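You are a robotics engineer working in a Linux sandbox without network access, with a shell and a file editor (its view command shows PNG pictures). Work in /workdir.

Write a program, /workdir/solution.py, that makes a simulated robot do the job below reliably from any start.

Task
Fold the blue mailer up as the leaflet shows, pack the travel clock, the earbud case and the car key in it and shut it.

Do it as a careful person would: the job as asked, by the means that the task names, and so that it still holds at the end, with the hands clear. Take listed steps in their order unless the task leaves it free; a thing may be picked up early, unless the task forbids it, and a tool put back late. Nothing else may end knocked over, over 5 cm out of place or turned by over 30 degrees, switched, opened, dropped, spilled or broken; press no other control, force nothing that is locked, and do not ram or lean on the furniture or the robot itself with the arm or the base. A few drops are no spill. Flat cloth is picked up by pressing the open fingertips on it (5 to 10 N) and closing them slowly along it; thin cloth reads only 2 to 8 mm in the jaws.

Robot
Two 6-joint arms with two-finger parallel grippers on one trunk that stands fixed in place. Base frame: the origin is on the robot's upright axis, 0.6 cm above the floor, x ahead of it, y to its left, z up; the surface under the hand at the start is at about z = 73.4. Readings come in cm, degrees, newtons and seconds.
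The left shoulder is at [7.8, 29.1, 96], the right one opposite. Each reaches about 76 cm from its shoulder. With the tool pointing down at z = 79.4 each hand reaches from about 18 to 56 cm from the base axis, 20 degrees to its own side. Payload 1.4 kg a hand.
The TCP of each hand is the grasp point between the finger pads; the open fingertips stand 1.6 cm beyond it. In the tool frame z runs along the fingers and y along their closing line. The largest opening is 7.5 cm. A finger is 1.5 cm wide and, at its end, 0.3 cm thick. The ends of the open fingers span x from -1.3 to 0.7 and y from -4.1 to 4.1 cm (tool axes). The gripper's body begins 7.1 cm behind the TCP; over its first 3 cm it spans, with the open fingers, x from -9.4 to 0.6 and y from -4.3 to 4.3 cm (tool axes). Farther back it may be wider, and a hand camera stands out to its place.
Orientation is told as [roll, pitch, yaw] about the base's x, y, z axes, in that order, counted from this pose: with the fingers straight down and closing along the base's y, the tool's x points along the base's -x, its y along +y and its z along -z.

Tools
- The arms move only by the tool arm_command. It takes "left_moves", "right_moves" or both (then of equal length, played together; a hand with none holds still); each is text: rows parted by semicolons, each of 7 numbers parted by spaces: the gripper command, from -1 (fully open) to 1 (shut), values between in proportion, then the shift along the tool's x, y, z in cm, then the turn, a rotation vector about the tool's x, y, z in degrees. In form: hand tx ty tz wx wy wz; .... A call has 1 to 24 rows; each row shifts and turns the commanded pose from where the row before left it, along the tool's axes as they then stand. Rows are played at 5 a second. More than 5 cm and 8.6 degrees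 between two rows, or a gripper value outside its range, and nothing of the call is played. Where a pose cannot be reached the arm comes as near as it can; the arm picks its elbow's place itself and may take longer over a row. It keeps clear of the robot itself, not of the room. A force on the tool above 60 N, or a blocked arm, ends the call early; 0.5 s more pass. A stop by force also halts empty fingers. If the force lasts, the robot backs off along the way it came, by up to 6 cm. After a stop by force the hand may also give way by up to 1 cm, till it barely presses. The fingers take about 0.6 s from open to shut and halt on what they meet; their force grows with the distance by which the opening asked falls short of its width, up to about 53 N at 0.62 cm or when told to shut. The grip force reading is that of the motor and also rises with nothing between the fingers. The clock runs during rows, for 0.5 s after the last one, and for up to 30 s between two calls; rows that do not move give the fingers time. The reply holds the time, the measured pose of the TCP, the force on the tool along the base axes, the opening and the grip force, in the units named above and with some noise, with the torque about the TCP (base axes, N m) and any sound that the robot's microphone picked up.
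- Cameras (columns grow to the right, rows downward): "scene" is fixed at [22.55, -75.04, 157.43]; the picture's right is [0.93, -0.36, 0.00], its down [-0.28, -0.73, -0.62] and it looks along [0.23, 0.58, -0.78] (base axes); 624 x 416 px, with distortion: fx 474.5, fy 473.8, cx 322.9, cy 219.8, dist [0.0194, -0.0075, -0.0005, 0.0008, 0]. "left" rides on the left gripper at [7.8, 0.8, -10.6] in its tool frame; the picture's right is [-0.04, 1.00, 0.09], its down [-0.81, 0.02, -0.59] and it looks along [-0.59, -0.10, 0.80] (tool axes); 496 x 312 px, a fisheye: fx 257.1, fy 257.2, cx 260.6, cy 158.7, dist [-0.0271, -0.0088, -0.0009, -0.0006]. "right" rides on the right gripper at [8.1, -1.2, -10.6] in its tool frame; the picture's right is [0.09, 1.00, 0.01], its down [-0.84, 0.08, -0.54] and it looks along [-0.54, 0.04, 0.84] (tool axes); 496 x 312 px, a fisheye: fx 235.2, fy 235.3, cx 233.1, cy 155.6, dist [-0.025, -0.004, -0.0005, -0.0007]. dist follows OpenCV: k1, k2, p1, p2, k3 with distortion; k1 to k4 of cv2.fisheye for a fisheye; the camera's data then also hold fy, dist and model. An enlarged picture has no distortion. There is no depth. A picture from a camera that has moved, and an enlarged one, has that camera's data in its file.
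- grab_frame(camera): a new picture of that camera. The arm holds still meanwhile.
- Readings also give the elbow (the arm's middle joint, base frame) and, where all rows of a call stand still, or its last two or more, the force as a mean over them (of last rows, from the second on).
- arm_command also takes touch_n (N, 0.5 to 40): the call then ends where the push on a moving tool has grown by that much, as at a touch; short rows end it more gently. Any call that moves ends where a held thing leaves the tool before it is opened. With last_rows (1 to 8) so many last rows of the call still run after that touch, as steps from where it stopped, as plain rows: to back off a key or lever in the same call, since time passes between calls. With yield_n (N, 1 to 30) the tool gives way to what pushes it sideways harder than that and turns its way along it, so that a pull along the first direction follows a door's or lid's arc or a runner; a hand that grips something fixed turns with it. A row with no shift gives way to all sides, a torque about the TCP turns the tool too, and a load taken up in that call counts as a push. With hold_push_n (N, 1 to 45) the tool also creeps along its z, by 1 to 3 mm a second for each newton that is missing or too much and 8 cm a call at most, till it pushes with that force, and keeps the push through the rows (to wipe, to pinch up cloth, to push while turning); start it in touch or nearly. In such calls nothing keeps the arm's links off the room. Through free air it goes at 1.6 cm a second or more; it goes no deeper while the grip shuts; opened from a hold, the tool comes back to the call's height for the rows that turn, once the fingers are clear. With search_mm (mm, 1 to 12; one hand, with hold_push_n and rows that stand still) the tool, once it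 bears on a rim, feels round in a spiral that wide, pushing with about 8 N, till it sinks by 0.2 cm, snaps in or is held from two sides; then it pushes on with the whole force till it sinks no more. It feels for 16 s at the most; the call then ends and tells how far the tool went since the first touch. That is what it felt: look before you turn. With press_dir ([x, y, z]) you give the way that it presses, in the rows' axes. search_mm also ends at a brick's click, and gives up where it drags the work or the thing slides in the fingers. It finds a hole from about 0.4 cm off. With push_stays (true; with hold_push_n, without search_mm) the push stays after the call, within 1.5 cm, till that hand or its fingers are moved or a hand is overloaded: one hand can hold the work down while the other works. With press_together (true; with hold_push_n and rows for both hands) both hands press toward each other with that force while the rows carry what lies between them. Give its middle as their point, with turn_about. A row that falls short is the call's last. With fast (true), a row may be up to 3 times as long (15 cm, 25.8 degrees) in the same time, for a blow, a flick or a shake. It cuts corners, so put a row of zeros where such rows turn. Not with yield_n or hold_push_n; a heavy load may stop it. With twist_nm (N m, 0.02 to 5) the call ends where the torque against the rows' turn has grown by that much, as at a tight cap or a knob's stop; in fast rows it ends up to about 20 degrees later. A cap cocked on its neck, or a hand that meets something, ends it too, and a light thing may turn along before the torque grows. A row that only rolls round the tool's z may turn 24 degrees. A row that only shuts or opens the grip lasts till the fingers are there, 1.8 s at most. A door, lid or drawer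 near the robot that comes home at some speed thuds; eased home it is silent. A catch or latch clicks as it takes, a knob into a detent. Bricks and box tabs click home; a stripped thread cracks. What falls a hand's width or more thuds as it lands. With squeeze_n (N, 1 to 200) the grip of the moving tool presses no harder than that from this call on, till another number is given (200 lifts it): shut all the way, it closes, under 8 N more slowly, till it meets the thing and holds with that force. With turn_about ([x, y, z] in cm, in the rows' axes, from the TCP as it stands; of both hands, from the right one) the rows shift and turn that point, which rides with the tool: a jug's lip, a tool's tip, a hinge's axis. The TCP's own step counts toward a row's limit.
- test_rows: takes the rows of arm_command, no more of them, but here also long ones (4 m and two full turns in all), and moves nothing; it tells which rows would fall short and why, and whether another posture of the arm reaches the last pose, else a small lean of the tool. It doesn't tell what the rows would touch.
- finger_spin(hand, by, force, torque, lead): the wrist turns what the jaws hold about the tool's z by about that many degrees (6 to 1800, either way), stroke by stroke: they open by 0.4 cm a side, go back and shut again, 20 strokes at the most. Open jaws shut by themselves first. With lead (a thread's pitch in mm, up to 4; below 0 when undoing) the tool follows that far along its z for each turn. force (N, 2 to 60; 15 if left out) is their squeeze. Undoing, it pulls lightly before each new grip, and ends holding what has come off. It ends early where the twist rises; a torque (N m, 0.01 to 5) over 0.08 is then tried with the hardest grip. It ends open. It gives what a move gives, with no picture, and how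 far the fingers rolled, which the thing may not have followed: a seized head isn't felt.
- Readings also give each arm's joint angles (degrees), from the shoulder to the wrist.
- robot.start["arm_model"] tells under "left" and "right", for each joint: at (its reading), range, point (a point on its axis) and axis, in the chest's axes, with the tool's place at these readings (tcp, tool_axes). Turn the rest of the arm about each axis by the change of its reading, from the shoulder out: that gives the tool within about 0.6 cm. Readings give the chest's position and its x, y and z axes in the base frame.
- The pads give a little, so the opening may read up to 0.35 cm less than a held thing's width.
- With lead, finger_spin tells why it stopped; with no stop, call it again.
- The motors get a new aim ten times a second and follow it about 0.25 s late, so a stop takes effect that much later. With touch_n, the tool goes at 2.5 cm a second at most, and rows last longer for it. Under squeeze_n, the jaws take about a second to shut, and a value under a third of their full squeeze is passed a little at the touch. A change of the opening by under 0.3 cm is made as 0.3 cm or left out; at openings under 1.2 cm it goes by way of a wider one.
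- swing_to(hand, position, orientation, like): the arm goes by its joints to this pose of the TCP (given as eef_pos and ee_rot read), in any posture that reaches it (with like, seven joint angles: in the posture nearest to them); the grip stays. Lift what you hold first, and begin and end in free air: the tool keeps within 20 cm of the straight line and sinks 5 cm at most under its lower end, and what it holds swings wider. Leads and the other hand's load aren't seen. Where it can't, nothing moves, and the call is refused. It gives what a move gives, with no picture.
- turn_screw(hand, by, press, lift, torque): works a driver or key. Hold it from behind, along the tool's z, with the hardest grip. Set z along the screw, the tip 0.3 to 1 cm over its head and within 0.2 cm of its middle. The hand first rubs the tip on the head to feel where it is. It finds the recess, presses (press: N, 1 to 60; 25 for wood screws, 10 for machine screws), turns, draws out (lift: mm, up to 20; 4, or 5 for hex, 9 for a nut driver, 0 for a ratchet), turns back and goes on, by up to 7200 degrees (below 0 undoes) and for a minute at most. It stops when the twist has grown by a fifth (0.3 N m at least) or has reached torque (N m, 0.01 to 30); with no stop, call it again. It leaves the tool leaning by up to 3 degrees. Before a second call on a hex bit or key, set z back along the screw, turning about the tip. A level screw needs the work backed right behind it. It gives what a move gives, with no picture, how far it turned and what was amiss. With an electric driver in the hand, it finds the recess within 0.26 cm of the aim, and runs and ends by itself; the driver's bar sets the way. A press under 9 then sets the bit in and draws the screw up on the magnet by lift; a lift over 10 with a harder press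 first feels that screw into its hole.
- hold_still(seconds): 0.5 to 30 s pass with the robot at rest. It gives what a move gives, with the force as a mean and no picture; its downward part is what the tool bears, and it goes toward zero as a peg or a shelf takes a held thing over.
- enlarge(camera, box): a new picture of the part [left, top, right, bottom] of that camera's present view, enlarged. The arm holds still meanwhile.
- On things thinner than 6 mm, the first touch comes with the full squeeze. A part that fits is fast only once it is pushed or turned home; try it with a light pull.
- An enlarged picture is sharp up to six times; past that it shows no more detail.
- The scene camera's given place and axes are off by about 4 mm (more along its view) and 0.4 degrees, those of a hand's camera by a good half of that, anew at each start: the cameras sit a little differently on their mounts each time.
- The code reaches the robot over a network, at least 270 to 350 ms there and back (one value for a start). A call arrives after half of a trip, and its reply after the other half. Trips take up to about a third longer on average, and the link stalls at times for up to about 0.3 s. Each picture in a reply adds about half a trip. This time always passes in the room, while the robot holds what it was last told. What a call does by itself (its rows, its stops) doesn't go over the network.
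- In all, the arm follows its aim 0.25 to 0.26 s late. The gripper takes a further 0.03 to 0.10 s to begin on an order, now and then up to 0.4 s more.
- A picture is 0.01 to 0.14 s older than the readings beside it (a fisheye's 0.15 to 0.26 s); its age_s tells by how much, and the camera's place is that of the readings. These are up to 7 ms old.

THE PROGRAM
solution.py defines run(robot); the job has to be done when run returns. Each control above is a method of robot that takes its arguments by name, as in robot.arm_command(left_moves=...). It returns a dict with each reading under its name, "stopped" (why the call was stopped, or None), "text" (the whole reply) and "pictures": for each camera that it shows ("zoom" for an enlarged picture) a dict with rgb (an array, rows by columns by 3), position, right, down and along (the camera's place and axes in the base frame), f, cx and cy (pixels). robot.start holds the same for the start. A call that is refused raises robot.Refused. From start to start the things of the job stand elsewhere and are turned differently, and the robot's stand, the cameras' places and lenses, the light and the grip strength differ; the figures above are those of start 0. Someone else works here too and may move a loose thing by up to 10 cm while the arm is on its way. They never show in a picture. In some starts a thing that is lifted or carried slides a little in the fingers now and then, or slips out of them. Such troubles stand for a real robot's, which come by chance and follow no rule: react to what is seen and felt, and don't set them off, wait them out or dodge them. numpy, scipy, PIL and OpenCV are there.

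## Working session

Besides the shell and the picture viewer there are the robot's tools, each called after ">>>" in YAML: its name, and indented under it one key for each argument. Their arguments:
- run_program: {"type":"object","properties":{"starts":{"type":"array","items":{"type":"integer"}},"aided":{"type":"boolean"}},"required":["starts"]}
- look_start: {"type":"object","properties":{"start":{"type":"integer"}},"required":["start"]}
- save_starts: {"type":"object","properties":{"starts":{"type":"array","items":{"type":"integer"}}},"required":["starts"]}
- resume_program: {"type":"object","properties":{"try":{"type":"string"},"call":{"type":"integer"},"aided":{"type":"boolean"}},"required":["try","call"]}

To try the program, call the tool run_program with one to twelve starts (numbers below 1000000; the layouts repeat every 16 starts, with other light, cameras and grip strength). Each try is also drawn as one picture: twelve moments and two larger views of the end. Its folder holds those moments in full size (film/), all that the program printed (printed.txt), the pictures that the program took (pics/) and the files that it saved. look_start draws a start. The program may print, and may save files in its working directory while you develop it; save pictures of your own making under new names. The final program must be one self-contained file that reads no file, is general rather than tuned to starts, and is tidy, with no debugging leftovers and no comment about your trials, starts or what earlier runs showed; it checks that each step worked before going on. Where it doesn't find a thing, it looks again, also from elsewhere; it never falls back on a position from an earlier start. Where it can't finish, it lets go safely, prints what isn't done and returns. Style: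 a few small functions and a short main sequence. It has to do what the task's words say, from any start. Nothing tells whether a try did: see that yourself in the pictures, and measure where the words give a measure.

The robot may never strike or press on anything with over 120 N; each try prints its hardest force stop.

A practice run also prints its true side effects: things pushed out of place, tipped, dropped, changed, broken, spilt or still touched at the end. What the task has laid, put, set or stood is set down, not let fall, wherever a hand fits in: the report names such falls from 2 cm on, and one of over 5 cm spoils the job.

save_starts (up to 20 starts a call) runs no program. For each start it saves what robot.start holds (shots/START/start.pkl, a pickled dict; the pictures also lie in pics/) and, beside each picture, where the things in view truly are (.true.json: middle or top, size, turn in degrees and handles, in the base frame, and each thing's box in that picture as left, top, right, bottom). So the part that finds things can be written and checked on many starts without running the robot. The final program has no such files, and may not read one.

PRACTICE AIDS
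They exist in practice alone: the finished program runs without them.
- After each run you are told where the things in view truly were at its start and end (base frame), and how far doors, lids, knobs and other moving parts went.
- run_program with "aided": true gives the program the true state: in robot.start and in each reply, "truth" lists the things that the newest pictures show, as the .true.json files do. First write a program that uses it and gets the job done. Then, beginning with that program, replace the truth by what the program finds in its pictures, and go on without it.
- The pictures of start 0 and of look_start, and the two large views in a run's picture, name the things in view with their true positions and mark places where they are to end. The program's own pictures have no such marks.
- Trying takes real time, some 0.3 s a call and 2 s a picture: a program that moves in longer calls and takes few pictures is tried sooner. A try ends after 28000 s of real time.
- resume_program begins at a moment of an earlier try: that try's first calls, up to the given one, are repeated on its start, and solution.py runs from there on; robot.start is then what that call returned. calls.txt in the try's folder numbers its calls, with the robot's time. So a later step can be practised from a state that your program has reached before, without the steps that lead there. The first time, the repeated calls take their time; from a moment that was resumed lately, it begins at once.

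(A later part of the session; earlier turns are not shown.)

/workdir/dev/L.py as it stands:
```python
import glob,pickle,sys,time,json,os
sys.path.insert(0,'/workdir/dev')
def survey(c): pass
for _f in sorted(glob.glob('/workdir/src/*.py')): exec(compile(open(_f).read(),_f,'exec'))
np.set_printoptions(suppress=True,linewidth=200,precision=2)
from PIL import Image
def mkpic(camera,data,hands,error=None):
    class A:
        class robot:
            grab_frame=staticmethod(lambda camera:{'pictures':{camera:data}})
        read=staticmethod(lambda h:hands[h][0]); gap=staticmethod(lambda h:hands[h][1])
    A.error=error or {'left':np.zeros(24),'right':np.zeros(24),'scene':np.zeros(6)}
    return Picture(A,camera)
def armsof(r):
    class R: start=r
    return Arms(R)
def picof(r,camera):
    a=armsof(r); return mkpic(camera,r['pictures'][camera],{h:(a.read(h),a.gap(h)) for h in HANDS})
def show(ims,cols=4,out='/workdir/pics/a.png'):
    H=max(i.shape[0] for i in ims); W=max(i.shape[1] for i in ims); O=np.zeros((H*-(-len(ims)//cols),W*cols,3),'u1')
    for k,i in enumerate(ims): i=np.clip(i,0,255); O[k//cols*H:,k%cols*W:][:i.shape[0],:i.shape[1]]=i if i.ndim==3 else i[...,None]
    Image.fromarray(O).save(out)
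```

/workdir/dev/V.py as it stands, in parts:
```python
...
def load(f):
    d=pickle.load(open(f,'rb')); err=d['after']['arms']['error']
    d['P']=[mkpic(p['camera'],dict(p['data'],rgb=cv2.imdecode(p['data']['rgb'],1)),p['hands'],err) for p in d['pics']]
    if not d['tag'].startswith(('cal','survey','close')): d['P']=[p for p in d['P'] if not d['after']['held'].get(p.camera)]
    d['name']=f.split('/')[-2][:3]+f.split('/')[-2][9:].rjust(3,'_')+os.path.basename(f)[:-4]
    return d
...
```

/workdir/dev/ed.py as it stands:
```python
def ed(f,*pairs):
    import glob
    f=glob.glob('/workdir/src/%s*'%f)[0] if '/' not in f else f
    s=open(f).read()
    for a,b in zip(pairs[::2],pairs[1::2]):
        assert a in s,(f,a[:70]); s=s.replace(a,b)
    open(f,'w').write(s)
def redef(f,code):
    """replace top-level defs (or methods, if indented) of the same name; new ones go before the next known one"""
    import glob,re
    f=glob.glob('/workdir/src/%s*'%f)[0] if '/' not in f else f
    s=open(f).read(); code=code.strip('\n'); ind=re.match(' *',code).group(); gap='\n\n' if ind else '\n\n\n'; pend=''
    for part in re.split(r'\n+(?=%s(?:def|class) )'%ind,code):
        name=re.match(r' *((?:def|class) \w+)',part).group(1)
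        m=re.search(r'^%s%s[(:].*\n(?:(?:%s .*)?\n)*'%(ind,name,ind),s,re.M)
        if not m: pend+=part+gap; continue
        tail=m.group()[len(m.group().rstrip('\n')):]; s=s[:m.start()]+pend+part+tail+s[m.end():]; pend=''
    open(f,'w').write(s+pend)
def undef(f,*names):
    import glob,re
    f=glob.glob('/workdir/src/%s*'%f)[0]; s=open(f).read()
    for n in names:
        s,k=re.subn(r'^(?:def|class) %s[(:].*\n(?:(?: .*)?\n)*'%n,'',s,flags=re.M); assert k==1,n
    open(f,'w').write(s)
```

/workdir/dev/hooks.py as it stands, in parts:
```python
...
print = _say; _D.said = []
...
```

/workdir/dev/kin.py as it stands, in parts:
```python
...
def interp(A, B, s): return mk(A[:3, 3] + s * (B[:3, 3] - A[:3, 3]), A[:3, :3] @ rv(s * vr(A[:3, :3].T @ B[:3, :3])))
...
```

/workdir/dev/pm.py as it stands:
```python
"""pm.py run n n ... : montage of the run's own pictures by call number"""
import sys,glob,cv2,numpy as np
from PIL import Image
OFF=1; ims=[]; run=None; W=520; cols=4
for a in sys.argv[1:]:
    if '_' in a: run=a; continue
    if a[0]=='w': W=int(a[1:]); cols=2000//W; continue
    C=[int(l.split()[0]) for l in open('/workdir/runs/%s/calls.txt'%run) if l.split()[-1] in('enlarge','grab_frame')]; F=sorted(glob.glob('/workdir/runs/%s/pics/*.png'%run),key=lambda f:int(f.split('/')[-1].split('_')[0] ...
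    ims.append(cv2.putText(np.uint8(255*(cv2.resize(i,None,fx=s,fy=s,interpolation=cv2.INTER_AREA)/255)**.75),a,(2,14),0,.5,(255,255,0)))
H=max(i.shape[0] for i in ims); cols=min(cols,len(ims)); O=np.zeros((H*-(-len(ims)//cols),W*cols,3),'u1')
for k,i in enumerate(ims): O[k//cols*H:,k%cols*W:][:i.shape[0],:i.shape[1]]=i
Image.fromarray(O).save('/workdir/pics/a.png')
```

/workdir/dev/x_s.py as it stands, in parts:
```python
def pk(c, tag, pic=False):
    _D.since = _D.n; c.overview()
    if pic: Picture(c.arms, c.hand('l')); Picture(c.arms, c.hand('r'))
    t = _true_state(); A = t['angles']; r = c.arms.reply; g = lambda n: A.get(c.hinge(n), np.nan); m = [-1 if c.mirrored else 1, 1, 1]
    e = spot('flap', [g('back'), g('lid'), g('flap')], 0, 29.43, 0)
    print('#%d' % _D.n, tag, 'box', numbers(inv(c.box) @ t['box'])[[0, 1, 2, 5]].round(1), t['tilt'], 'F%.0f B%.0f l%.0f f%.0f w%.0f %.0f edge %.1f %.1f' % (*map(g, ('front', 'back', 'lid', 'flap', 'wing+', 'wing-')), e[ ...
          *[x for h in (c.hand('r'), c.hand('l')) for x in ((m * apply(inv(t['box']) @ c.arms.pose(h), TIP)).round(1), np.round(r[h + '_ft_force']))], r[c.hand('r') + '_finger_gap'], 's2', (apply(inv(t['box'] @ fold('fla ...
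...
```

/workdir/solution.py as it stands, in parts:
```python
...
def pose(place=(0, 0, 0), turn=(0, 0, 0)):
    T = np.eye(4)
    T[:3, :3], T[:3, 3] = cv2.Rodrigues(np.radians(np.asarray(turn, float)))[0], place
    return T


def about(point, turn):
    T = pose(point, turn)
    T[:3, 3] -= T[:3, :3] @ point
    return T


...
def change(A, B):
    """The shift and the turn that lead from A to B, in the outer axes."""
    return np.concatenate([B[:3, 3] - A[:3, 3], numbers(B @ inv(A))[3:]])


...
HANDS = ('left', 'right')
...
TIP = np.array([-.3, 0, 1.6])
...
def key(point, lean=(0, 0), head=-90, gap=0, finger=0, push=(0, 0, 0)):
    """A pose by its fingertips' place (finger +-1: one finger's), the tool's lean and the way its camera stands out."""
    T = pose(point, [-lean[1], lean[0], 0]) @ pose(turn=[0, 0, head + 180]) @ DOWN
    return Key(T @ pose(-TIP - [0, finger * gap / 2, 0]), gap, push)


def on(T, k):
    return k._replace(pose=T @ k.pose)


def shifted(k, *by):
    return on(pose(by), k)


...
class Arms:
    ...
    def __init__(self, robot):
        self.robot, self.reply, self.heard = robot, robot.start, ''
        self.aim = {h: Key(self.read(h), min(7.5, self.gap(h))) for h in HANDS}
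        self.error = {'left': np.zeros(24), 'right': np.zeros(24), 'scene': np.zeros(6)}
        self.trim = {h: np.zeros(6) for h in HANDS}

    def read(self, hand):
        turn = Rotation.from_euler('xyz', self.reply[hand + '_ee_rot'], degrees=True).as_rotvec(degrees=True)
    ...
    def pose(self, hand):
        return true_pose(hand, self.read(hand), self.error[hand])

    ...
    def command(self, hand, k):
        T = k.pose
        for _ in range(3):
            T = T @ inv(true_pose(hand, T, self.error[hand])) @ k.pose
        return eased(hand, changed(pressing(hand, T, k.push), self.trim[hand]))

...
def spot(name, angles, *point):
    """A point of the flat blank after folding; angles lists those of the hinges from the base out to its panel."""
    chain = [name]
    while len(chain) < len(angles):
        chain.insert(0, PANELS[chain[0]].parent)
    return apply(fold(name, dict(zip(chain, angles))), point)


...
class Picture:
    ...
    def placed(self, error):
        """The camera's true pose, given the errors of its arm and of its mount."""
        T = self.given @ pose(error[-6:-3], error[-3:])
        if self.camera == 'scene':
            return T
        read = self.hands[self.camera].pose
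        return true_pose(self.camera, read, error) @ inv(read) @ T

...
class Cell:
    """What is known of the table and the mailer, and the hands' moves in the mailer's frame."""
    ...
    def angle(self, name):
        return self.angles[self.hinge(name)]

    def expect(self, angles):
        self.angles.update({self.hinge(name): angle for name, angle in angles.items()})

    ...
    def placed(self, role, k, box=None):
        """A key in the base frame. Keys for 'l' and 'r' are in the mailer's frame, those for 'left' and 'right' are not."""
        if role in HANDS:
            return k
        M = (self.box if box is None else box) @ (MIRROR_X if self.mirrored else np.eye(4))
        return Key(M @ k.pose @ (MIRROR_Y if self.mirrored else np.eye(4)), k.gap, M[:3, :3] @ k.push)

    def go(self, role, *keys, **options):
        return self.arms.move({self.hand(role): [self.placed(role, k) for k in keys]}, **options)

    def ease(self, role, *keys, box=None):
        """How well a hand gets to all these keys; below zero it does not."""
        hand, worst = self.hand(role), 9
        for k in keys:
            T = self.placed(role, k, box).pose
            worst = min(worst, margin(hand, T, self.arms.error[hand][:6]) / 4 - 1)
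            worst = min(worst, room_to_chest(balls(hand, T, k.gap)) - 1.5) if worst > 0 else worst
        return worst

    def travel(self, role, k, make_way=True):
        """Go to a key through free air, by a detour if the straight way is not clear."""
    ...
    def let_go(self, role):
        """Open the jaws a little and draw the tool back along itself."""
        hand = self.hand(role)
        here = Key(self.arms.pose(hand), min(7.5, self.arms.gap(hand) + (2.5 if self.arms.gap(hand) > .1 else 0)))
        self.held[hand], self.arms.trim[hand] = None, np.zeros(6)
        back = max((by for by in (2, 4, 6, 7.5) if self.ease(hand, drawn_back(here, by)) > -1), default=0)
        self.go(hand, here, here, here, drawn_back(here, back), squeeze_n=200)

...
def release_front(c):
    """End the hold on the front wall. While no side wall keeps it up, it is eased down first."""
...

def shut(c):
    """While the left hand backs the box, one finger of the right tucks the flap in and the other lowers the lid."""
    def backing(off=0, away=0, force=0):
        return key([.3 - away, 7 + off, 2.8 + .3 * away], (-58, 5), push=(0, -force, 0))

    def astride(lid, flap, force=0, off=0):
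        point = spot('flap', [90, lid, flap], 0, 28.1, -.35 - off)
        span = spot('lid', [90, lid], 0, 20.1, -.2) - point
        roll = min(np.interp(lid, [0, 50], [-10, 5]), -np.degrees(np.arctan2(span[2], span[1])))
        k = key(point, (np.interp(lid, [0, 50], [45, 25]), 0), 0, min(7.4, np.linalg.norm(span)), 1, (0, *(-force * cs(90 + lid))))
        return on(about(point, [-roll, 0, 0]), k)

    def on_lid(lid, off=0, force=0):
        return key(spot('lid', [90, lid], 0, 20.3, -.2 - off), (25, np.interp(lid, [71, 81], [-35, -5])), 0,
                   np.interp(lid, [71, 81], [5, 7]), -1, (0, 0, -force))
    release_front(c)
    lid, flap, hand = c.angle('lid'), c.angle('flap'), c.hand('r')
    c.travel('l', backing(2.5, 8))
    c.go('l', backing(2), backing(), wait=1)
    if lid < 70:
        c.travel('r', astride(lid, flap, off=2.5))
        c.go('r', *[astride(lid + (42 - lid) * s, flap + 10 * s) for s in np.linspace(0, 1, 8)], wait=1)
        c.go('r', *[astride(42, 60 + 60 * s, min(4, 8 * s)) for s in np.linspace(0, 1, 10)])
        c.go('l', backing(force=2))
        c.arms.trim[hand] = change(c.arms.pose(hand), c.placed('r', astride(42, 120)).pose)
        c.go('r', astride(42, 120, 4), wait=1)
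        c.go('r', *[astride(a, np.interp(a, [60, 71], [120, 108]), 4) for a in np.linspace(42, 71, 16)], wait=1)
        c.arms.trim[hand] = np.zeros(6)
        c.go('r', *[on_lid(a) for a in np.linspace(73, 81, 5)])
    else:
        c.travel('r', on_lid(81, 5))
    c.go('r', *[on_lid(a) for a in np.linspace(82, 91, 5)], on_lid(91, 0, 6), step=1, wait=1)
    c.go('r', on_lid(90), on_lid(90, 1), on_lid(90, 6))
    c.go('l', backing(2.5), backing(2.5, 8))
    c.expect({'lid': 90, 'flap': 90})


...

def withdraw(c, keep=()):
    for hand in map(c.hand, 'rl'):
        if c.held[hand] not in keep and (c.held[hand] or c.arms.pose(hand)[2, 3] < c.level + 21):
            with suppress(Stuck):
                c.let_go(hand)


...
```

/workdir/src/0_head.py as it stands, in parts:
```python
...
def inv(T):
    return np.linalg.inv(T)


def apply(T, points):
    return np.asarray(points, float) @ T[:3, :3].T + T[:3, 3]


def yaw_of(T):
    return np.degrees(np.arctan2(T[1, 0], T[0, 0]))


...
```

View /workdir/pics/a.png

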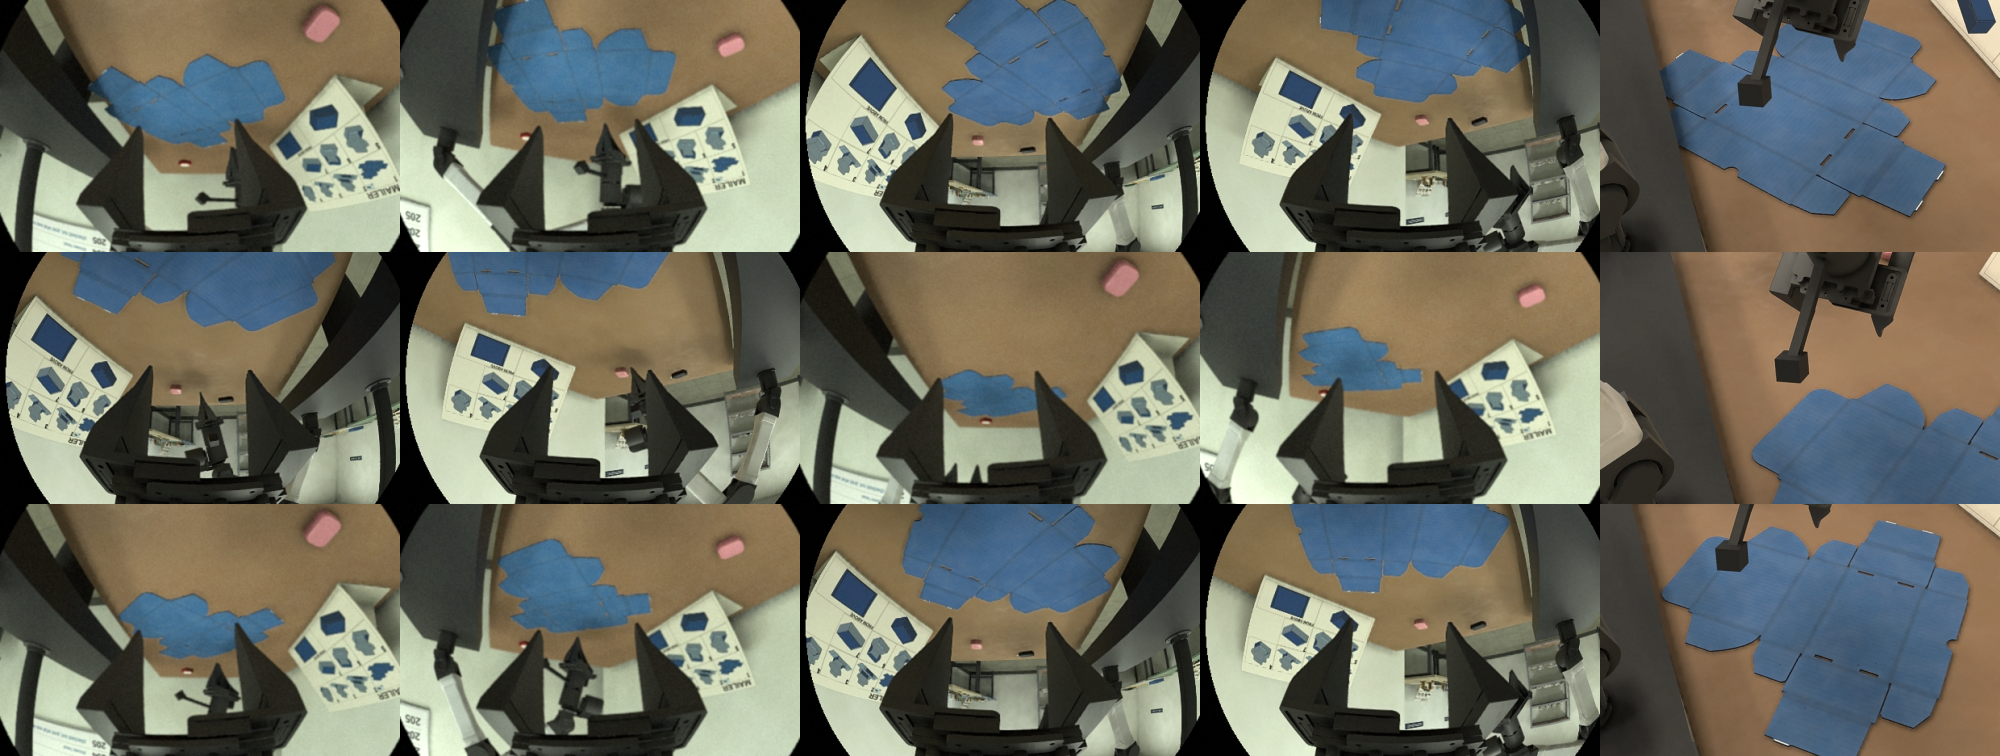

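```bash
cd /workdir/dev; python3 pm.py w660 093_start19 735 737 741 743 745 747
```

```text
(no output)
```

View /workdir/pics/a.png

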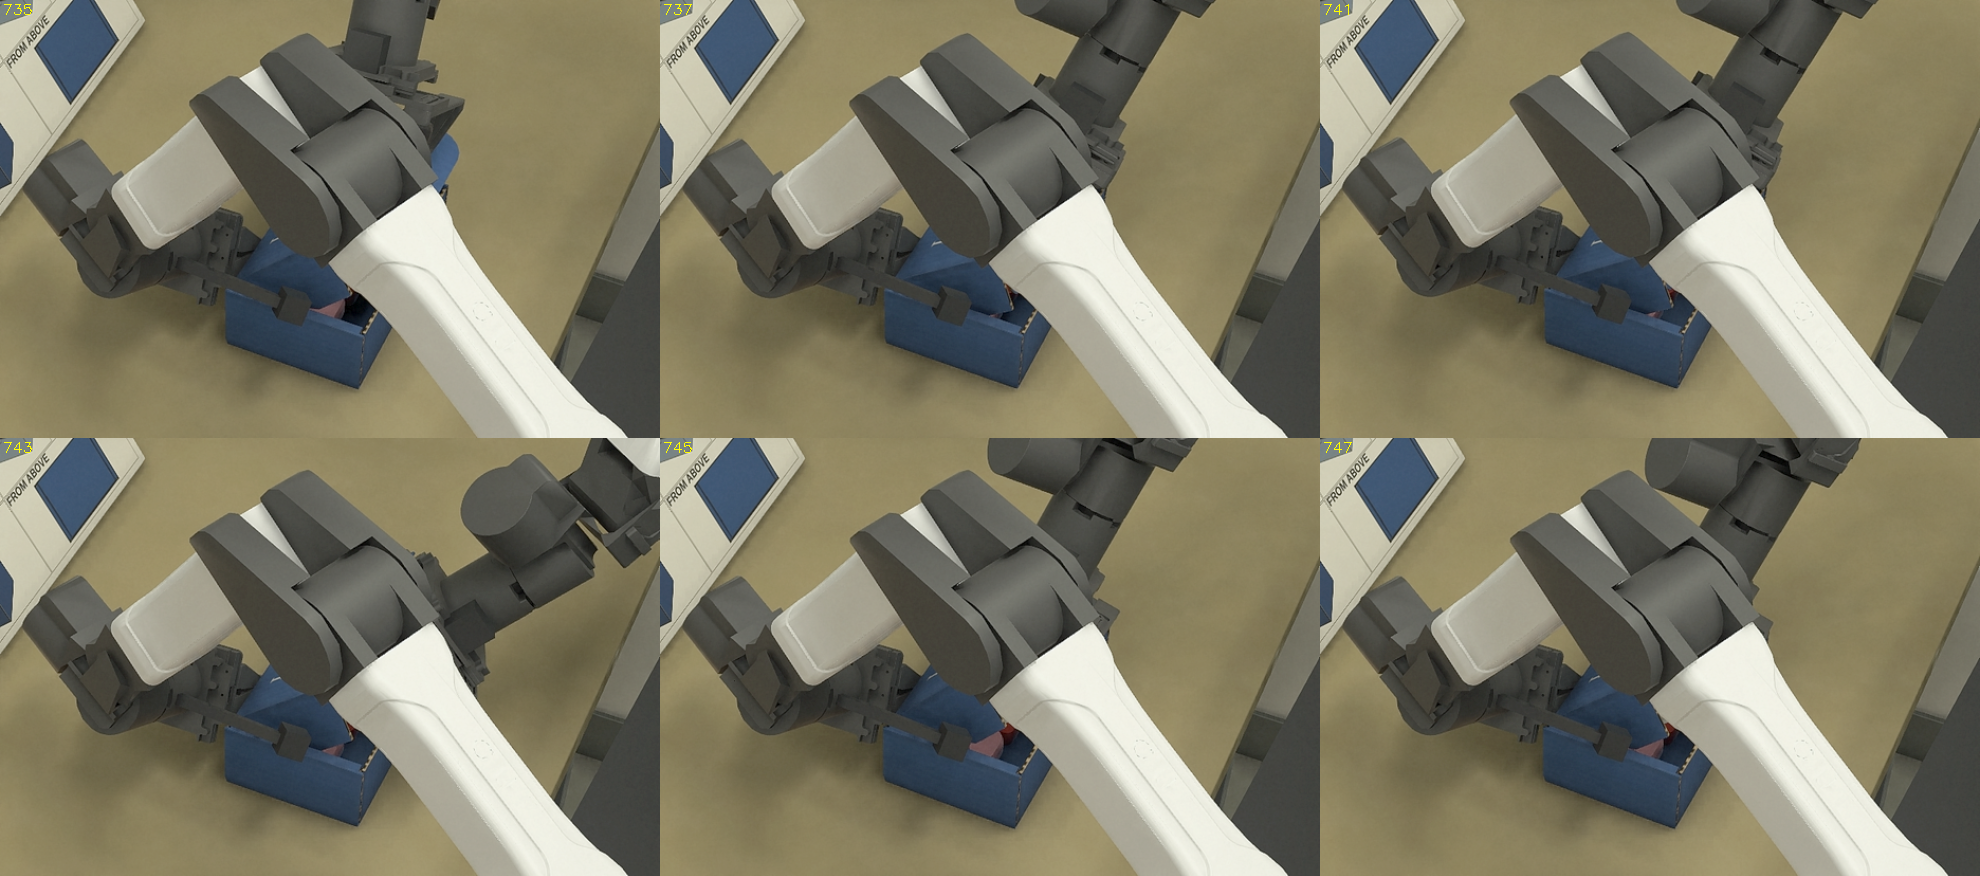

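```bash
cd /workdir/dev; cat > t2.py <<'E'
from V import *
for r in sorted(glob.glob('/workdir/runs/%s*'%sys.argv[1])):
    fs=[f for f in sorted(glob.glob(r+'/L*.pkl')) if 'shut' in f]
    if not fs: continue
    for f in (fs[0],):
        d=pickle.load(open(f,'rb')); t=d['truth']
        print(r[-7:],d['n'],' '.join('%s%s y%.0f t%d s%s'%(n[-4:],apply(inv(t['box']),v[0]).round(1),(v[1]-yaw_of(t['box']))%180,v[2],np.round(v[3],1)) for n,v in t['things'].items()),{k:round(t['angles'].get(k,-1)) for k in('wing+','wing-','lid','front')})
E
OMP_NUM_THREADS=1 python3 t2.py 093; ls /workdir/runs/093_start21 | grep -v "^L"; python3 - <<'E'
import pickle,zlib,sys
sys.path.insert(0,'/workdir/dev')
S=pickle.load(open('/workdir/runs/093_start21/states.pkl','rb'))
d,e=pickle.loads(zlib.decompress(S[max(S)]))
for n in ('blue mailer','blue mailer lid','blue mailer tuck flap'): print(e['truth'][n])
E
```

```text
start16 674 case[-3.9  1.3  1.1] y89 t0 s[4.4 6.1 1.9]  key[5.4 0.8 1. ] y95 t0 s[3.6 7.5 1.7] lock[0.7 0.2 1. ] y179 t0 s[5.1 5.1 1.8] {'wing+': 93, 'wing-': 92, 'lid': -3, 'front': 90}
start18 731 case[-4.4  0.4  1.1] y91 t0 s[4.1 5.8 2. ]  key[4.6 0.9 1. ] y90 t0 s[3.6 7.5 1.7] lock[ 0.2 -0.1  1. ] y0 t0 s[5.2 5.2 1.8] {'wing+': 93, 'wing-': 93, 'lid': -3, 'front': 91}
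start19 729 case[-4.1  1.3  1.2] y90 t0 s[4.4 6.2 2.1]  key[4.7 0.3 1. ] y90 t0 s[3.6 7.5 1.7] lock[0.4 0.3 1. ] y90 t0 s[4.8 4.8 1.7] {'wing+': 93, 'wing-': 92, 'lid': -2, 'front': 90}
start20 762 case[-4.6  0.3  1.2] y89 t0 s[4.4 6.3 2.1]  key[4.4 0.8 1. ] y89 t0 s[3.6 7.5 1.7] lock[0.1 0.4 1. ] y88 t0 s[4.9 4.9 1.8] {'wing+': 93, 'wing-': 92, 'lid': -2, 'front': 89}
start21 762 case[-4.   1.2  1.2] y91 t0 s[4.6 6.5 2.1]  key[5.  0.3 1. ] y90 t0 s[3.6 7.5 1.7] lock[0.7 0.1 1. ] y180 t0 s[5.  5.  1.7] {'wing+': 93, 'wing-': 93, 'lid': -2, 'front': 89}
start23 756 case[-4.1  0.3  1.3] y93 t0 s[4.7 6.6 2.1]  key[5.8 0.4 1. ] y93 t0 s[3.6 7.5 1.7] lock[1.1 0.5 1.1] y93 t0 s[5.6 5.6 1.8] {'wing+': 92, 'wing-': 92, 'lid': -2, 'front': 89}
start24 712 case[-4.9  0.9  1.3] y89 t0 s[4.7 6.6 2.2]  key[ 5.  -0.4  1. ] y89 t0 s[3.6 7.5 1.7] lock[0.3 0.3 1. ] y89 t0 s[5.6 5.6 1.7] {'wing+': 93, 'wing-': 92, 'lid': -2, 'front': 90}
start26 716 case[-4.4  0.6  1.1] y91 t0 s[4.4 6.2 2. ]  key[4.6 0.2 1. ] y91 t0 s[3.6 7.5 1.7] lock[0.3 0.1 1.1] y1 t0 s[4.8 4.8 1.9] {'wing+': 92, 'wing-': 93, 'lid': -4, 'front': 89}
start28 762 case[-3.7  0.3  1.2] y93 t0 s[4.7 6.6 2.1]  key[5.5 1.7 1. ] y93 t0 s[3.6 7.5 1.7] lock[1.2 0.8 1.1] y3 t0 s[5.2 5.2 1.9] {'wing+': 93, 'wing-': 92, 'lid': -2, 'front': 89}
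start30 698 case[-4.3  1.2  1.1] y94 t0 s[4.4 6.2 2. ]  key[4.7 0.  1. ] y91 t0 s[3.6 7.5 1.7] lock[0.5 0.  1. ] y91 t0 s[4.8 4.8 1.7] {'wing+': 93, 'wing-': 92, 'lid': -2, 'front': 90}
start31 889 case[-4.3  0.8  1.2] y94 t0 s[4.4 6.2 2.1]  key[5.  1.8 1. ] y94 t0 s[3.6 7.5 1.7] lock[0.6 0.4 1.1] y4 t0 s[5.2 5.2 1.8] {'wing+': 92, 'wing-': 92, 'lid': -8, 'front': 89}
calls.txt
detail.txt
film
film.png
log.txt
pics
printed.txt
solution.py
states.pkl
{'name': 'blue mailer', 'centre': [39.6, 0.0, 74.9], 'size': [19.6, 11.8, 0.3], 'yaw': -87.0, 'tilt': 0, 'foot_top_z': [74.7, 75.0], 'n': 812}
{'name': 'blue mailer lid', 'centre': [39.7, 0.0, 81.6], 'moves': 'turns', 'axis': [0.05, -1.0, 0.0], 'pivot': [45.4, 0.3, 81.2], 'now': 84.7, 'shut_open': [90.0, 0.0], 'n': 807}
{'name': 'blue mailer tuck flap', 'centre': [34.0, -0.2, 79.3], 'handles': [[34.0, -0.2, 77.3]], 'moves': 'turns', 'axis': [0.05, -1.0, 0.0], 'pivot': [34.0, -0.2, 82.1], 'now': 94.4, 'shut_open': [90.0, 0.0], 'n': 807}
```

```bash
cd /workdir/dev; cat ../src/0_head.py | sed -n 1,88p; cat build.py; cat x_s.py | head -30
```

```text
"""Fold the blue mailer, pack the clock, the earbud case and the key in it, and shut it.

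Lengths are in cm, angles in degrees, forces in N. Poses are 4 x 4 matrices. The mailer's frame has its origin in
the middle of its base, u along the front wall, v toward the lid and z up. The folding steps are written for a
left hand 'l' and a right hand 'r'; with Cell.mirrored set they are played as their mirror image.
"""
from collections import Counter, namedtuple
from contextlib import suppress
from itertools import product

import cv2
import numpy as np
from scipy.ndimage import map_coordinates
from scipy.optimize import least_squares
from scipy.spatial import cKDTree
from scipy.spatial.transform import Rotation


class Stuck(Exception):
    """A step did not go as planned."""


# ---------------------------------------------------------------- geometry

MIRROR_X = np.diag([-1., 1, 1, 1])
MIRROR_Y = np.diag([1., -1, 1, 1])


def cs(angle):
    return np.array([np.cos(np.radians(angle)), np.sin(np.radians(angle))])


def unit(v):
    return np.asarray(v, float) / (np.linalg.norm(v, axis=-1, keepdims=True) + 1e-12)


def pose(place=(0, 0, 0), turn=(0, 0, 0)):
    T = np.eye(4)
    T[:3, :3], T[:3, 3] = cv2.Rodrigues(np.radians(np.asarray(turn, float)))[0], place
    return T


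def about(point, turn):
    T = pose(point, turn)
    T[:3, 3] -= T[:3, :3] @ point
    return T


def looking(eye, target):
    """A frame at the eye with its z toward the target and its y level."""
    ray = unit(np.subtract(target, eye))
    T = pose(eye)
    T[:3, 1], T[:3, 2] = unit(np.cross([0, 0, 1], ray)), ray
    T[:3, 0] = np.cross(T[:3, 1], ray)
    return T


def inv(T):
    return np.linalg.inv(T)


def apply(T, points):
    return np.asarray(points, float) @ T[:3, :3].T + T[:3, 3]


def yaw_of(T):
    return np.degrees(np.arctan2(T[1, 0], T[0, 0]))


def numbers(T):
    """The shift and the rotation vector of a pose."""
    return np.concatenate([T[:3, 3], Rotation.from_matrix(T[:3, :3]).as_rotvec(degrees=True)])


def change(A, B):
    """The shift and the turn that lead from A to B, in the outer axes."""
    return np.concatenate([B[:3, 3] - A[:3, 3], numbers(B @ inv(A))[3:]])


def changed(A, by):
    return pose(by[:3]) @ about(A[:3, 3], by[3:]) @ A


def distance(A, B):
    """How far and by what angle two poses are apart."""
    return np.linalg.norm(change(A, B).reshape(2, 3), axis=1)


"""build.py [final] [R=run:call] [TRUTH=box,things,table] [WATCH=fn,..] [STOP=words,..] [X=extra.py]"""
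import sys,glob,pickle
o=dict(a.split('=',1) for a in sys.argv[1:] if '=' in a)
s=''.join(open(f).read() for f in sorted(glob.glob('/workdir/src/*.py')))
if 'final' not in sys.argv:
    st=None
    if 'R' in o:
        st=[pickle.load(open(glob.glob('/workdir/runs/%s*/states.pkl'%r)[0] if '_' not in r else '/workdir/runs/%s/states.pkl'%r,'rb'))[int(n)] for r,n in (x.split(':') for x in o['R'].split(','))]
    if 'def survey' not in s: s=s.replace("STAGES = (","def survey(c): pass\nSTAGES = (")
    L=lambda k,d='':[w.replace('_',' ') if k=='STOP' else w for w in o.get(k,d).split(',') if w]
    s+='\nRESUME=%r\nTRUTH=%r;WATCH=%r;STOP=%r;SAVE=%s;EYE_SET=%s\n'%(st,L('TRUTH'),L('WATCH'),L('STOP'),o.get('SAVE',1),o.get('EYES','(1,0)'))
    s+=open('/workdir/dev/hooks.py').read()+(open(o['X']).read() if 'X' in o else '')
open('/workdir/solution.py','w').write(s)

def pk(c, tag, pic=False):
    _D.since = _D.n; c.overview()
    if pic: Picture(c.arms, c.hand('l')); Picture(c.arms, c.hand('r'))
    t = _true_state(); A = t['angles']; r = c.arms.reply; g = lambda n: A.get(c.hinge(n), np.nan); m = [-1 if c.mirrored else 1, 1, 1]
    e = spot('flap', [g('back'), g('lid'), g('flap')], 0, 29.43, 0)
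    print('#%d' % _D.n, tag, 'box', numbers(inv(c.box) @ t['box'])[[0, 1, 2, 5]].round(1), t['tilt'], 'F%.0f B%.0f l%.0f f%.0f w%.0f %.0f edge %.1f %.1f' % (*map(g, ('front', 'back', 'lid', 'flap', 'wing+', 'wing-')), e[1], e[2]),
          *[x for h in (c.hand('r'), c.hand('l')) for x in ((m * apply(inv(t['box']) @ c.arms.pose(h), TIP)).round(1), np.round(r[h + '_ft_force']))], r[c.hand('r') + '_finger_gap'], 's2', (apply(inv(t['box'] @ fold('flap', dict(back=g('back'), lid=g('lid'), flap=g('flap')))) @ c.arms.pose(c.hand('r')), TIP + [0, m[0] * r[c.hand('r') + '_finger_gap'] / 2, 0]) - [0, 23.67, 0])[1:].round(1) if np.isfinite(e[1]) else '')
def shut(c, F, L):
    def backing(off=0, away=0, force=0):
        return key([.3 - away, 7 + off, 2.8 + .3 * away], (-58, 5), push=(0, -force, 0))

    def astride(lid, flap, force=0, off=0):
        point = spot('flap', [90, lid, flap], 0, 28.1, -.35 - off)
        span = spot('lid', [90, lid], 0, 20.1, -.2) - point
        roll = min(np.interp(lid, [0, 50], [-10, 5]), -np.degrees(np.arctan2(span[2], span[1])))
        return on(about(point, [-roll, 0, 0]), key(point, (np.interp(lid, [0, 50], [45, 25]), 0), 0, min(7.4, np.linalg.norm(span)), 1,
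                                                   (0, *(-force * cs(90 + lid)))))

    def on_lid(lid, off=0, force=0):
        return key(spot('lid', [90, lid], 0, 20.3, -.2 - off), (25, np.interp(lid, [71, 81], [-35, -5])), 0,
                   np.interp(lid, [71, 81], [4, 7]), -1, (0, 0, -force))
    release_front(c)
    lid, flap, hand = c.angle('lid'), c.angle('flap'), c.hand('r')
    c.travel('l', backing(2.5, 8))
    c.go('l', backing(2), backing(), wait=1); pk(c, 'backed')
    c.travel('r', astride(lid, flap, off=2.5))
    c.go('r', *[astride(lid + (L - lid) * s, flap + 10 * s) for s in np.linspace(0, 1, 8)], wait=1); pk(c, 'down')
    c.go('r', *[astride(L, 60 + (F - 60) * s, 4 * min(1, 2 * s)) for s in np.linspace(0, .5, 5)]); pk(c, 'half')
    c.go('r', *[astride(L, 60 + (F - 60) * s, 4 * min(1, 2 * s)) for s in np.linspace(.6, 1, 5)]); pk(c, 'bent')
```

```bash
cd /workdir/dev; python3 - <<'E'
from ed import *
ed('5_cell', """    def ease(self, role, *keys, box=None):""", """    def follow(self, role, *keys):
        \"\"\"Go through keys against a changing load: what the soft joints fall short by is added to the next command.\"\"\"
        hand, most = self.hand(role), np.repeat([2.5, 8], 3)
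        for k in keys:
            self.go(role, k, step=1)
            short = change(self.arms.pose(hand), self.placed(role, k).pose)
            self.arms.trim[hand] = np.clip(self.arms.trim[hand] + .8 * short, -most, most)

    def ease(self, role, *keys, box=None):""")
redef('8_pack', '''
def shut(c):
    """While the left hand backs the box, one finger of the right tucks the flap in and the other lowers the lid."""
    def backing(off=0, away=0):
        return key([.3 - away, 6.7 + off, 2.8 + .3 * away], (-58, 5))

    def astride(lid, flap, off=0):
        point = spot('flap', [90, lid, flap], 0, 28.1, -.35 - off)
        point[2] = max(point[2], 7.2)
        span = spot('lid', [90, lid], 0, 20.1, -.2) - point
        roll = min(np.interp(lid, [0, 60], [-10, 8]), -np.degrees(np.arctan2(span[2], span[1])))
        k = key(point, (np.interp(lid, [0, 50], [45, 25]), 0), 0, min(7.4, np.linalg.norm(span)), 1)
        return on(about(point, [-roll, 0, 0]), k)
    release_front(c)
    lid, flap, home = c.angle('lid'), c.angle('flap'), astride(91, 50)
    c.travel('l', backing(2.5, 8))
    c.go('l', backing(2), backing(), wait=1)
    if lid < 70:
        c.travel('r', astride(lid, flap, 2.5))
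        c.go('r', *[astride(*angles) for angles in np.linspace((lid, flap), (42, flap + 10), 8)])
        c.follow('r', *[astride(42, 114 + (flap - 104) * s * s) for s in np.linspace(1, 0, 7)])
        c.follow('l', backing(), backing())
        c.follow('r', *[astride(a, np.interp(a, [62, 70, 78, 91], [114, 108, 75, 50])) for a in (*range(46, 80, 4), 85)])
    else:
        c.travel('r', shifted(home, 0, 0, 7))
    c.go('r', home, home._replace(push=(0, 0, -5)), step=1, wait=1)
    c.arms.relax()
    c.go('r', home, shifted(home, 0, 0, 1), shifted(home, 0, 0, 6))
    c.go('l', backing(2.5), backing(2.5, 8))
    c.expect({'lid': 90, 'flap': 90})
''')
ed('1_arm', """        self.trim = {h: np.zeros(6) for h in HANDS}

    def read(""", """        self.relax()

    def relax(self):
        \"\"\"Add nothing to the commands for a load.\"\"\"
        self.trim = {h: np.zeros(6) for h in HANDS}

    def read(""")
ed('5_cell', """        self.held[hand], self.arms.trim[hand] = None, np.zeros(6)
""", """        self.held[hand] = None
        self.arms.relax()
""")
E
grep -n "trim" ../src/*.py
head -8 x_s.py > x_f.py; cat >> x_f.py <<'E'
_follow = Cell.follow
def _df(c, role, *keys):
    for k in keys:
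        _follow(c, role, k); pk(c, '%s%s' % (role, apply(k.pose, TIP)[1:].round(1)))
Cell.follow = _df
_g2 = Cell.go
def _dg2(c, role, *keys, **o):
    if traceback.extract_stack()[-2].name == 'shut' and role == 'r' and len(keys) == 3:
        pk(c, 'pressed')
        for z in (0, .3, .6, 1, 2):
            _g2(c, role, shifted(keys[0], 0, 0, z)); pk(c, 'up%.1f' % z)
        return _g2(c, role, keys[-1])
    return _g2(c, role, *keys, **o)
Cell.go = _dg2
E
python3 build.py R=093_start21:762 X=x_f.py SAVE=0 && python3 -m py_compile ../solution.py && echo ok
```

```text
../src/1_arm.py:174:        self.trim = {h: np.zeros(6) for h in HANDS}
../src/1_arm.py:190:        return eased(hand, changed(pressing(hand, T, k.push), self.trim[hand]))
../src/5_cell.py:52:            self.arms.trim[hand] = np.clip(self.arms.trim[hand] + .8 * short, -most, most)
ok
```

```bash
cd /workdir/dev; python3 - <<'E'
from ed import *
ed('5_cell', """        self.held[hand] = None
        self.arms.relax()
""", """        self.held[hand] = None
""")
ed('9_main', """def withdraw(c, keep=()):
""", """def withdraw(c, keep=()):
    c.arms.relax()
""")
E
python3 build.py R=093_start21:762 X=x_f.py SAVE=0 && python3 -m py_compile ../solution.py && echo ok
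```

```text
ok
```

>>> resume_program:
  try: "093_start21"
  call: 762
  aided: true

```text
start 21: the program ran to its end; ended at 1545 s after 66 calls; force stops 0; side effects: none; picture: runs/094_start21/film.png
truly, at the start (base frame, cm): blue mailer middle [40.4, 3.4, 74.9], turned 67.0 degrees; travel clock middle [33.0, 50.4, 75.6], turned -67.0 degrees; blue mailer inside top [40.1, 3.5, 75.0], turned 67.0 degrees; earbud case middle [56.9, -20.5, 75.8], turned -88.0 degrees; car key middle [33.3, 37.8, 75.6], turned 10.0 degrees; blue mailer right lid wing middle [28.0, 20.5, 74.9], turned to 0.0 degrees (shut 90.0, open 0.0); blue mailer right back ear middle [36.9, 18.0, 74.9], turned to 0.0 degrees (shut 90.0, open 0.0); blue mailer right inner wall middle [48.1, 21.8, 74.9], turned to 0.0 degrees (shut 90.0, open 0.0); blue mailer right wall top middle [46.8, 18.6, 74.9], turned to 0.0 degrees (shut 90.0, open 0.0); blue mailer right outer wall middle [45.4, 15.4, 74.9], turned to -0.0 degrees (shut 90.0, open 0.0); blue mailer lid middle [23.9, 10.3, 74.9], turned to -0.0 degrees (shut 90.0, open 0.0); blue mailer back wall middle [32.1, 6.9, 74.9], turned to -0.0 degrees (shut 90.0, open 0.0); blue mailer tuck flap middle [16.0, 13.5, 74.9], turned to -0.0 degrees (shut 90.0, open 0.0); blue mailer left inner wall middle [32.8, -15.0, 74.9], turned to 0.0 degrees (shut 90.0, open 0.0); blue mailer right front ear middle [53.3, 11.1, 74.9], turned to -0.0 degrees (shut 90.0, open 0.0); blue mailer left wall top middle [34.1, -11.8, 74.9], turned to 0.0 degrees (shut 90.0, open 0.0)
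truly, at the end (base frame, cm): blue mailer middle [39.4, 0.4, 74.9], turned -89.0 degrees; blue mailer right wall top middle [39.5, -9.2, 81.2], turned to 80.8 degrees (shut 90.0, open 0.0); blue mailer left wall top middle [39.2, 9.9, 81.2], turned to 82.2 degrees (shut 90.0, open 0.0); blue mailer right outer wall middle [39.5, -9.5, 78.1], turned to 89.6 degrees (shut 90.0, open 0.0); blue mailer right lid wing middle [39.6, -8.2, 78.6], turned to 92.5 degrees (shut 90.0, open 0.0); blue mailer right inner wall middle [39.5, -8.8, 78.2], turned to 98.5 degrees (shut 90.0, open 0.0); blue mailer left outer wall middle [39.2, 10.2, 78.1], turned to 89.6 degrees (shut 90.0, open 0.0); blue mailer left lid wing middle [39.3, 9.0, 78.6], turned to 92.6 degrees (shut 90.0, open 0.0); blue mailer left inner wall middle [39.2, 9.5, 78.2], turned to 97.1 degrees (shut 90.0, open 0.0); blue mailer lid middle [39.4, 0.4, 81.0], turned to 91.1 degrees (shut 90.0, open 0.0); blue mailer front wall middle [33.4, 0.3, 78.0], turned to 89.2 degrees (shut 90.0, open 0.0); blue mailer tuck flap middle [33.7, 0.3, 77.9], turned to 88.5 degrees (shut 90.0, open 0.0); blue mailer back wall middle [45.2, 0.5, 78.1], turned to 91.2 degrees (shut 90.0, open 0.0)
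truly, parts that move: blue mailer right lid wing turns from 90 (shut) to 0 (open) degrees: 0 at the start, 0 to 172 on the way, 92.5 at the end; blue mailer right back ear turns from 90 (shut) to 0 (open) degrees: 0 at the start, -78.9 to 167.7 on the way, 89.5 at the end; blue mailer right inner wall turns from 90 (shut) to 0 (open) degrees: 0 at the start, -0.1 to 98.9 on the way, 98.5 at the end; blue mailer right wall top turns from 90 (shut) to 0 (open) degrees: 0 at the start, 0 to 98.9 on the way, 80.8 at the end; blue mailer right outer wall turns from 90 (shut) to 0 (open) degrees: -0 at the start, -0.2 to 90.4 on the way, 89.6 at the end; blue mailer lid turns from 90 (shut) to 0 (open) degrees: -0 at the start, -31.6 to 91.1 on the way, 91.1 at the end; blue mailer back wall turns from 90 (shut) to 0 (open) degrees: -0 at the start, -0 to 162.6 on the way, 91.2 at the end; blue mailer tuck flap turns from 90 (shut) to 0 (open) degrees: -0 at the start, -49.7 to 117.8 on the way, 88.5 at the end
The mailer is folded, packed and shut.
```

```bash
cd /workdir; cat runs/$(ls runs | tail -1)/log.txt | sed 's/  */ /g; s/\[ /[/g' | cut -c1-200
```

```text
#768 r[-2.6 13.9] box [0.1 -1.4 0. 1.7] 0 Fnan B91 l38 f73 w93 92 edge -6.8 13.0 [-0.4 -1.2 14.4] [0. -0. 2.] [0.1 8.1 2.7] [2. 0. -1.] 7.19 s2 [3.3 -0.6]
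#770 r[-2.5 12.7] box [-0.3 -0.5 0. -0.4] 0 F89 B91 l46 f74 w93 92 edge -7.6 11.0 [-0.2 -2.3 12.7] [-0. -1. 4.] [-0. 7.2 2.7] [2. -1. -0.] 6.53 s2 [3.1 -0.5]
#772 r[-2.2 12.2] box [-0.2 -0.3 0. -0.8] 0 F89 B91 l50 f80 w93 92 edge -7.5 9.6 [-0.1 -2.6 11.8] [1. 0. 3.] [0.1 7. 2.7] [2. 1. -0.] 6.04 s2 [2.9 -0.4]
#774 r[-2. 11.9] box [-0.2 0.1 0. -1.4] 0 F89 B91 l51 f91 w93 92 edge -6.7 8.7 [-0. -2.5 11.5] [-1. -0. 2.] [0.2 6.9 2.7] [4. 1. -2.] 5.54 s2 [2.9 -0.3]
#776 r[-1.7 11.7] box [-0. 0.2 0. -1.4] 0 F89 B91 l51 f99 w93 92 edge -6.0 8.3 [0. -2.3 11.5] [-2. -2. 2.] [0.3 6.9 2.6] [3. 0. -2.] 5.18 s2 [2.9 -0.2]
#778 r[-1.6 11.6] box [0. 0.3 0. -1.8] 0 F89 B91 l51 f106 w93 92 edge -5.3 8.1 [-0. -2. 11.5] [-3. 2. 1.] [0.4 6.9 2.6] [4. 1. -1.] 4.92 s2 [2.9 -0.2]
#780 r[-1.6 11.6] box [0.1 0.3 0. -1.4] 0 F89 B91 l50 f112 w93 92 edge -4.8 8.0 [0. -1.8 11.5] [-1. 0. 3.] [0.5 6.9 2.6] [3. -1. 0.] 4.92 s2 [2.9 -0.2]
#782 l[6.7 2.8] box [0.1 0.3 0. -1.4] 0 F89 B91 l50 f112 w93 92 edge -4.8 8.0 [0. -1.8 11.5] [-1. -1. 2.] [0.5 6.9 2.6] [4. 0. -1.] 4.92 s2 [2.9 -0.2]
#784 l[6.7 2.8] box [0.1 0.3 0. -1.4] 0 F89 B91 l50 f112 w93 92 edge -4.8 8.0 [0. -1.8 11.5] [-2. -0. 2.] [0.5 6.8 2.9] [1. -0. 1.] 4.92 s2 [2.9 -0.2]
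#786 r[-1.9 11.1] box [0.1 0.3 0. -1.4] 0 F89 B91 l53 f115 w93 92 edge -4.5 7.4 [-0. -1.8 11.1] [-1. -1. 3.] [0.5 6.8 2.9] [5. 0. -0.] 4.88 s2 [2.9 -0.1]
#788 r[-2.2 10.5] box [0.1 0.3 0. -1.4] 0 F89 B91 l53 f114 w93 92 edge -4.7 7.4 [-0. -2.2 10.8] [-2. -2. 2.] [0.5 6.8 2.9] [3. 0. -0.] 4.88 s2 [3.5 -0.2]
#790 r[-2.5 9.9] box [0.1 0.2 0. -1.6] 0 F89 B91 l51 f118 w93 92 edge -4.3 7.7 [-0.1 -2.2 10.2] [-2. -1. 2.] [0.5 6.8 2.9] [5. -0. -0.] 4.88 s2 [4.5 -0.3]
#792 r[-2.7 9.4] box [0. 0.1 0. -1.2] 0 F89 B91 l54 f118 w93 92 edge -4.4 7.1 [-0.2 -2.5 9.7] [-1. -1. 2.] [0.4 6.8 2.9] [4. -1. -1.] 4.88 s2 [4.6 -0.3]
#794 r[-2.9 8.7] box [0. 0. 0. -1.4] 0 F89 B91 l58 f117 w93 92 edge -4.4 6.4 [-0.2 -2.8 9. ] [-1. -1. 2.] [0.4 6.8 2.9] [3. 0. -0.] 4.88 s2 [4.6 -0.3]
#796 r[-3.2 8.5] box [0. 0. 0. -1.2] 0 F89 B91 l63 f116 w93 92 edge -4.5 5.5 [-0.1 -3. 8.6] [-4. 2. 4.] [0.4 6.8 2.9] [3. -0. -0.] 4.52 s2 [3.9 -0.3]
 !! #797 stopped in row 1 (left hand): the held thing left the tool; the commanded pose is now the measured o []
#799 r[-3.4 8.2] box [0.1 0. 0. -0.8] 0 F89 B91 l69 f111 w93 92 edge -4.9 4.4 [-0.1 -3.2 8.2] [-3. 0. 4.] [0.4 6.9 2.8] [0. 1. -1.] 4.29 s2 [2.9 -0.2]
#801 r[-4.1 7.9] box [-0.2 -0.2 0. -0.9] 0 F89 B91 l74 f101 w93 92 edge -5.6 3.4 [-0.2 -3.7 7.8] [-0. 1. 1.] [0.1 7.1 2.8] [-1. -1. -0.] 5.15 s2 [2.2 -0.7]
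#803 r[-4.7 7.7] box [-0.3 -0.4 0. -1.2] 0 F89 B91 l79 f99 w93 92 edge -5.6 2.5 [-0.2 -4.2 7.5] [-1. 1. 2.] [0.1 7.3 2.8] [1. 0. -1.] 5.94 s2 [1.3 -1.6]
#805 r[-5.1 7.2] box [-0.3 -0.7 0. -0.2] 0 F89 B91 l87 f93 w93 92 edge -5.6 1.0 [-0.3 -4.4 7.1] [-1. 1. 3.] [-0. 7.6 2.8] [1. 0. -1.] 6.37 s2 [-0.4 -1.9]
#807 pressed box [-0.2 -0.9 0. -0.2] 0 F89 B91 l91 f88 w93 92 edge -5.6 0.1 [-0.1 -4.5 6.8] [-0. 1. 16.] [0.1 7.8 2.8] [0. -0. -1.] 6.63 s2 [-1.4 -2.1]
#809 up0.0 box [-0.2 -0.8 0. -0.2] 0 F89 B91 l91 f88 w93 92 edge -5.6 0.1 [-0.2 -4.5 7. ] [-1. 0. 3.] [0.1 7.7 2.8] [-0. -0. -1.] 6.67 s2 [-1.6 -2.1]
#811 up0.3 box [-0.2 -0.8 0. -0.2] 0 F89 B91 l91 f88 w93 92 edge -5.6 0.1 [-0.2 -4.5 7. ] [-1. 2. -0.] [0.1 7.7 2.8] [-0. -1. 0.] 6.67 s2 [-1.6 -2.1]
#813 up0.6 box [-0.2 -0.8 0. -0.2] 0 F89 B91 l91 f88 w93 92 edge -5.6 0.1 [-0.1 -4.6 7.2] [-1. 0. -1.] [0.1 7.7 2.8] [1. 0. 0.] 6.67 s2 [-1.8 -2.2]
#815 up1.0 box [-0.2 -0.8 0. -0.2] 0 F89 B91 l91 f88 w93 92 edge -5.6 0.1 [-0.1 -4.7 7.5] [1. 0. -2.] [0.1 7.7 2.8] [1. 0. 0.] 6.67 s2 [-2.1 -2.3]
#817 up2.0 box [-0.2 -0.8 0. -0.2] 0 F89 B91 l91 f88 w93 92 edge -5.6 0.1 [-0.1 -4.6 8.5] [1. -0. -1.] [0.1 7.7 2.8] [0. -0. -0.] 6.67 s2 [-3.2 -2.2]
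shut lid~ #828 (39.3 0.3 -89) flap=88 lid=91
The mailer is folded, packed and shut.
```

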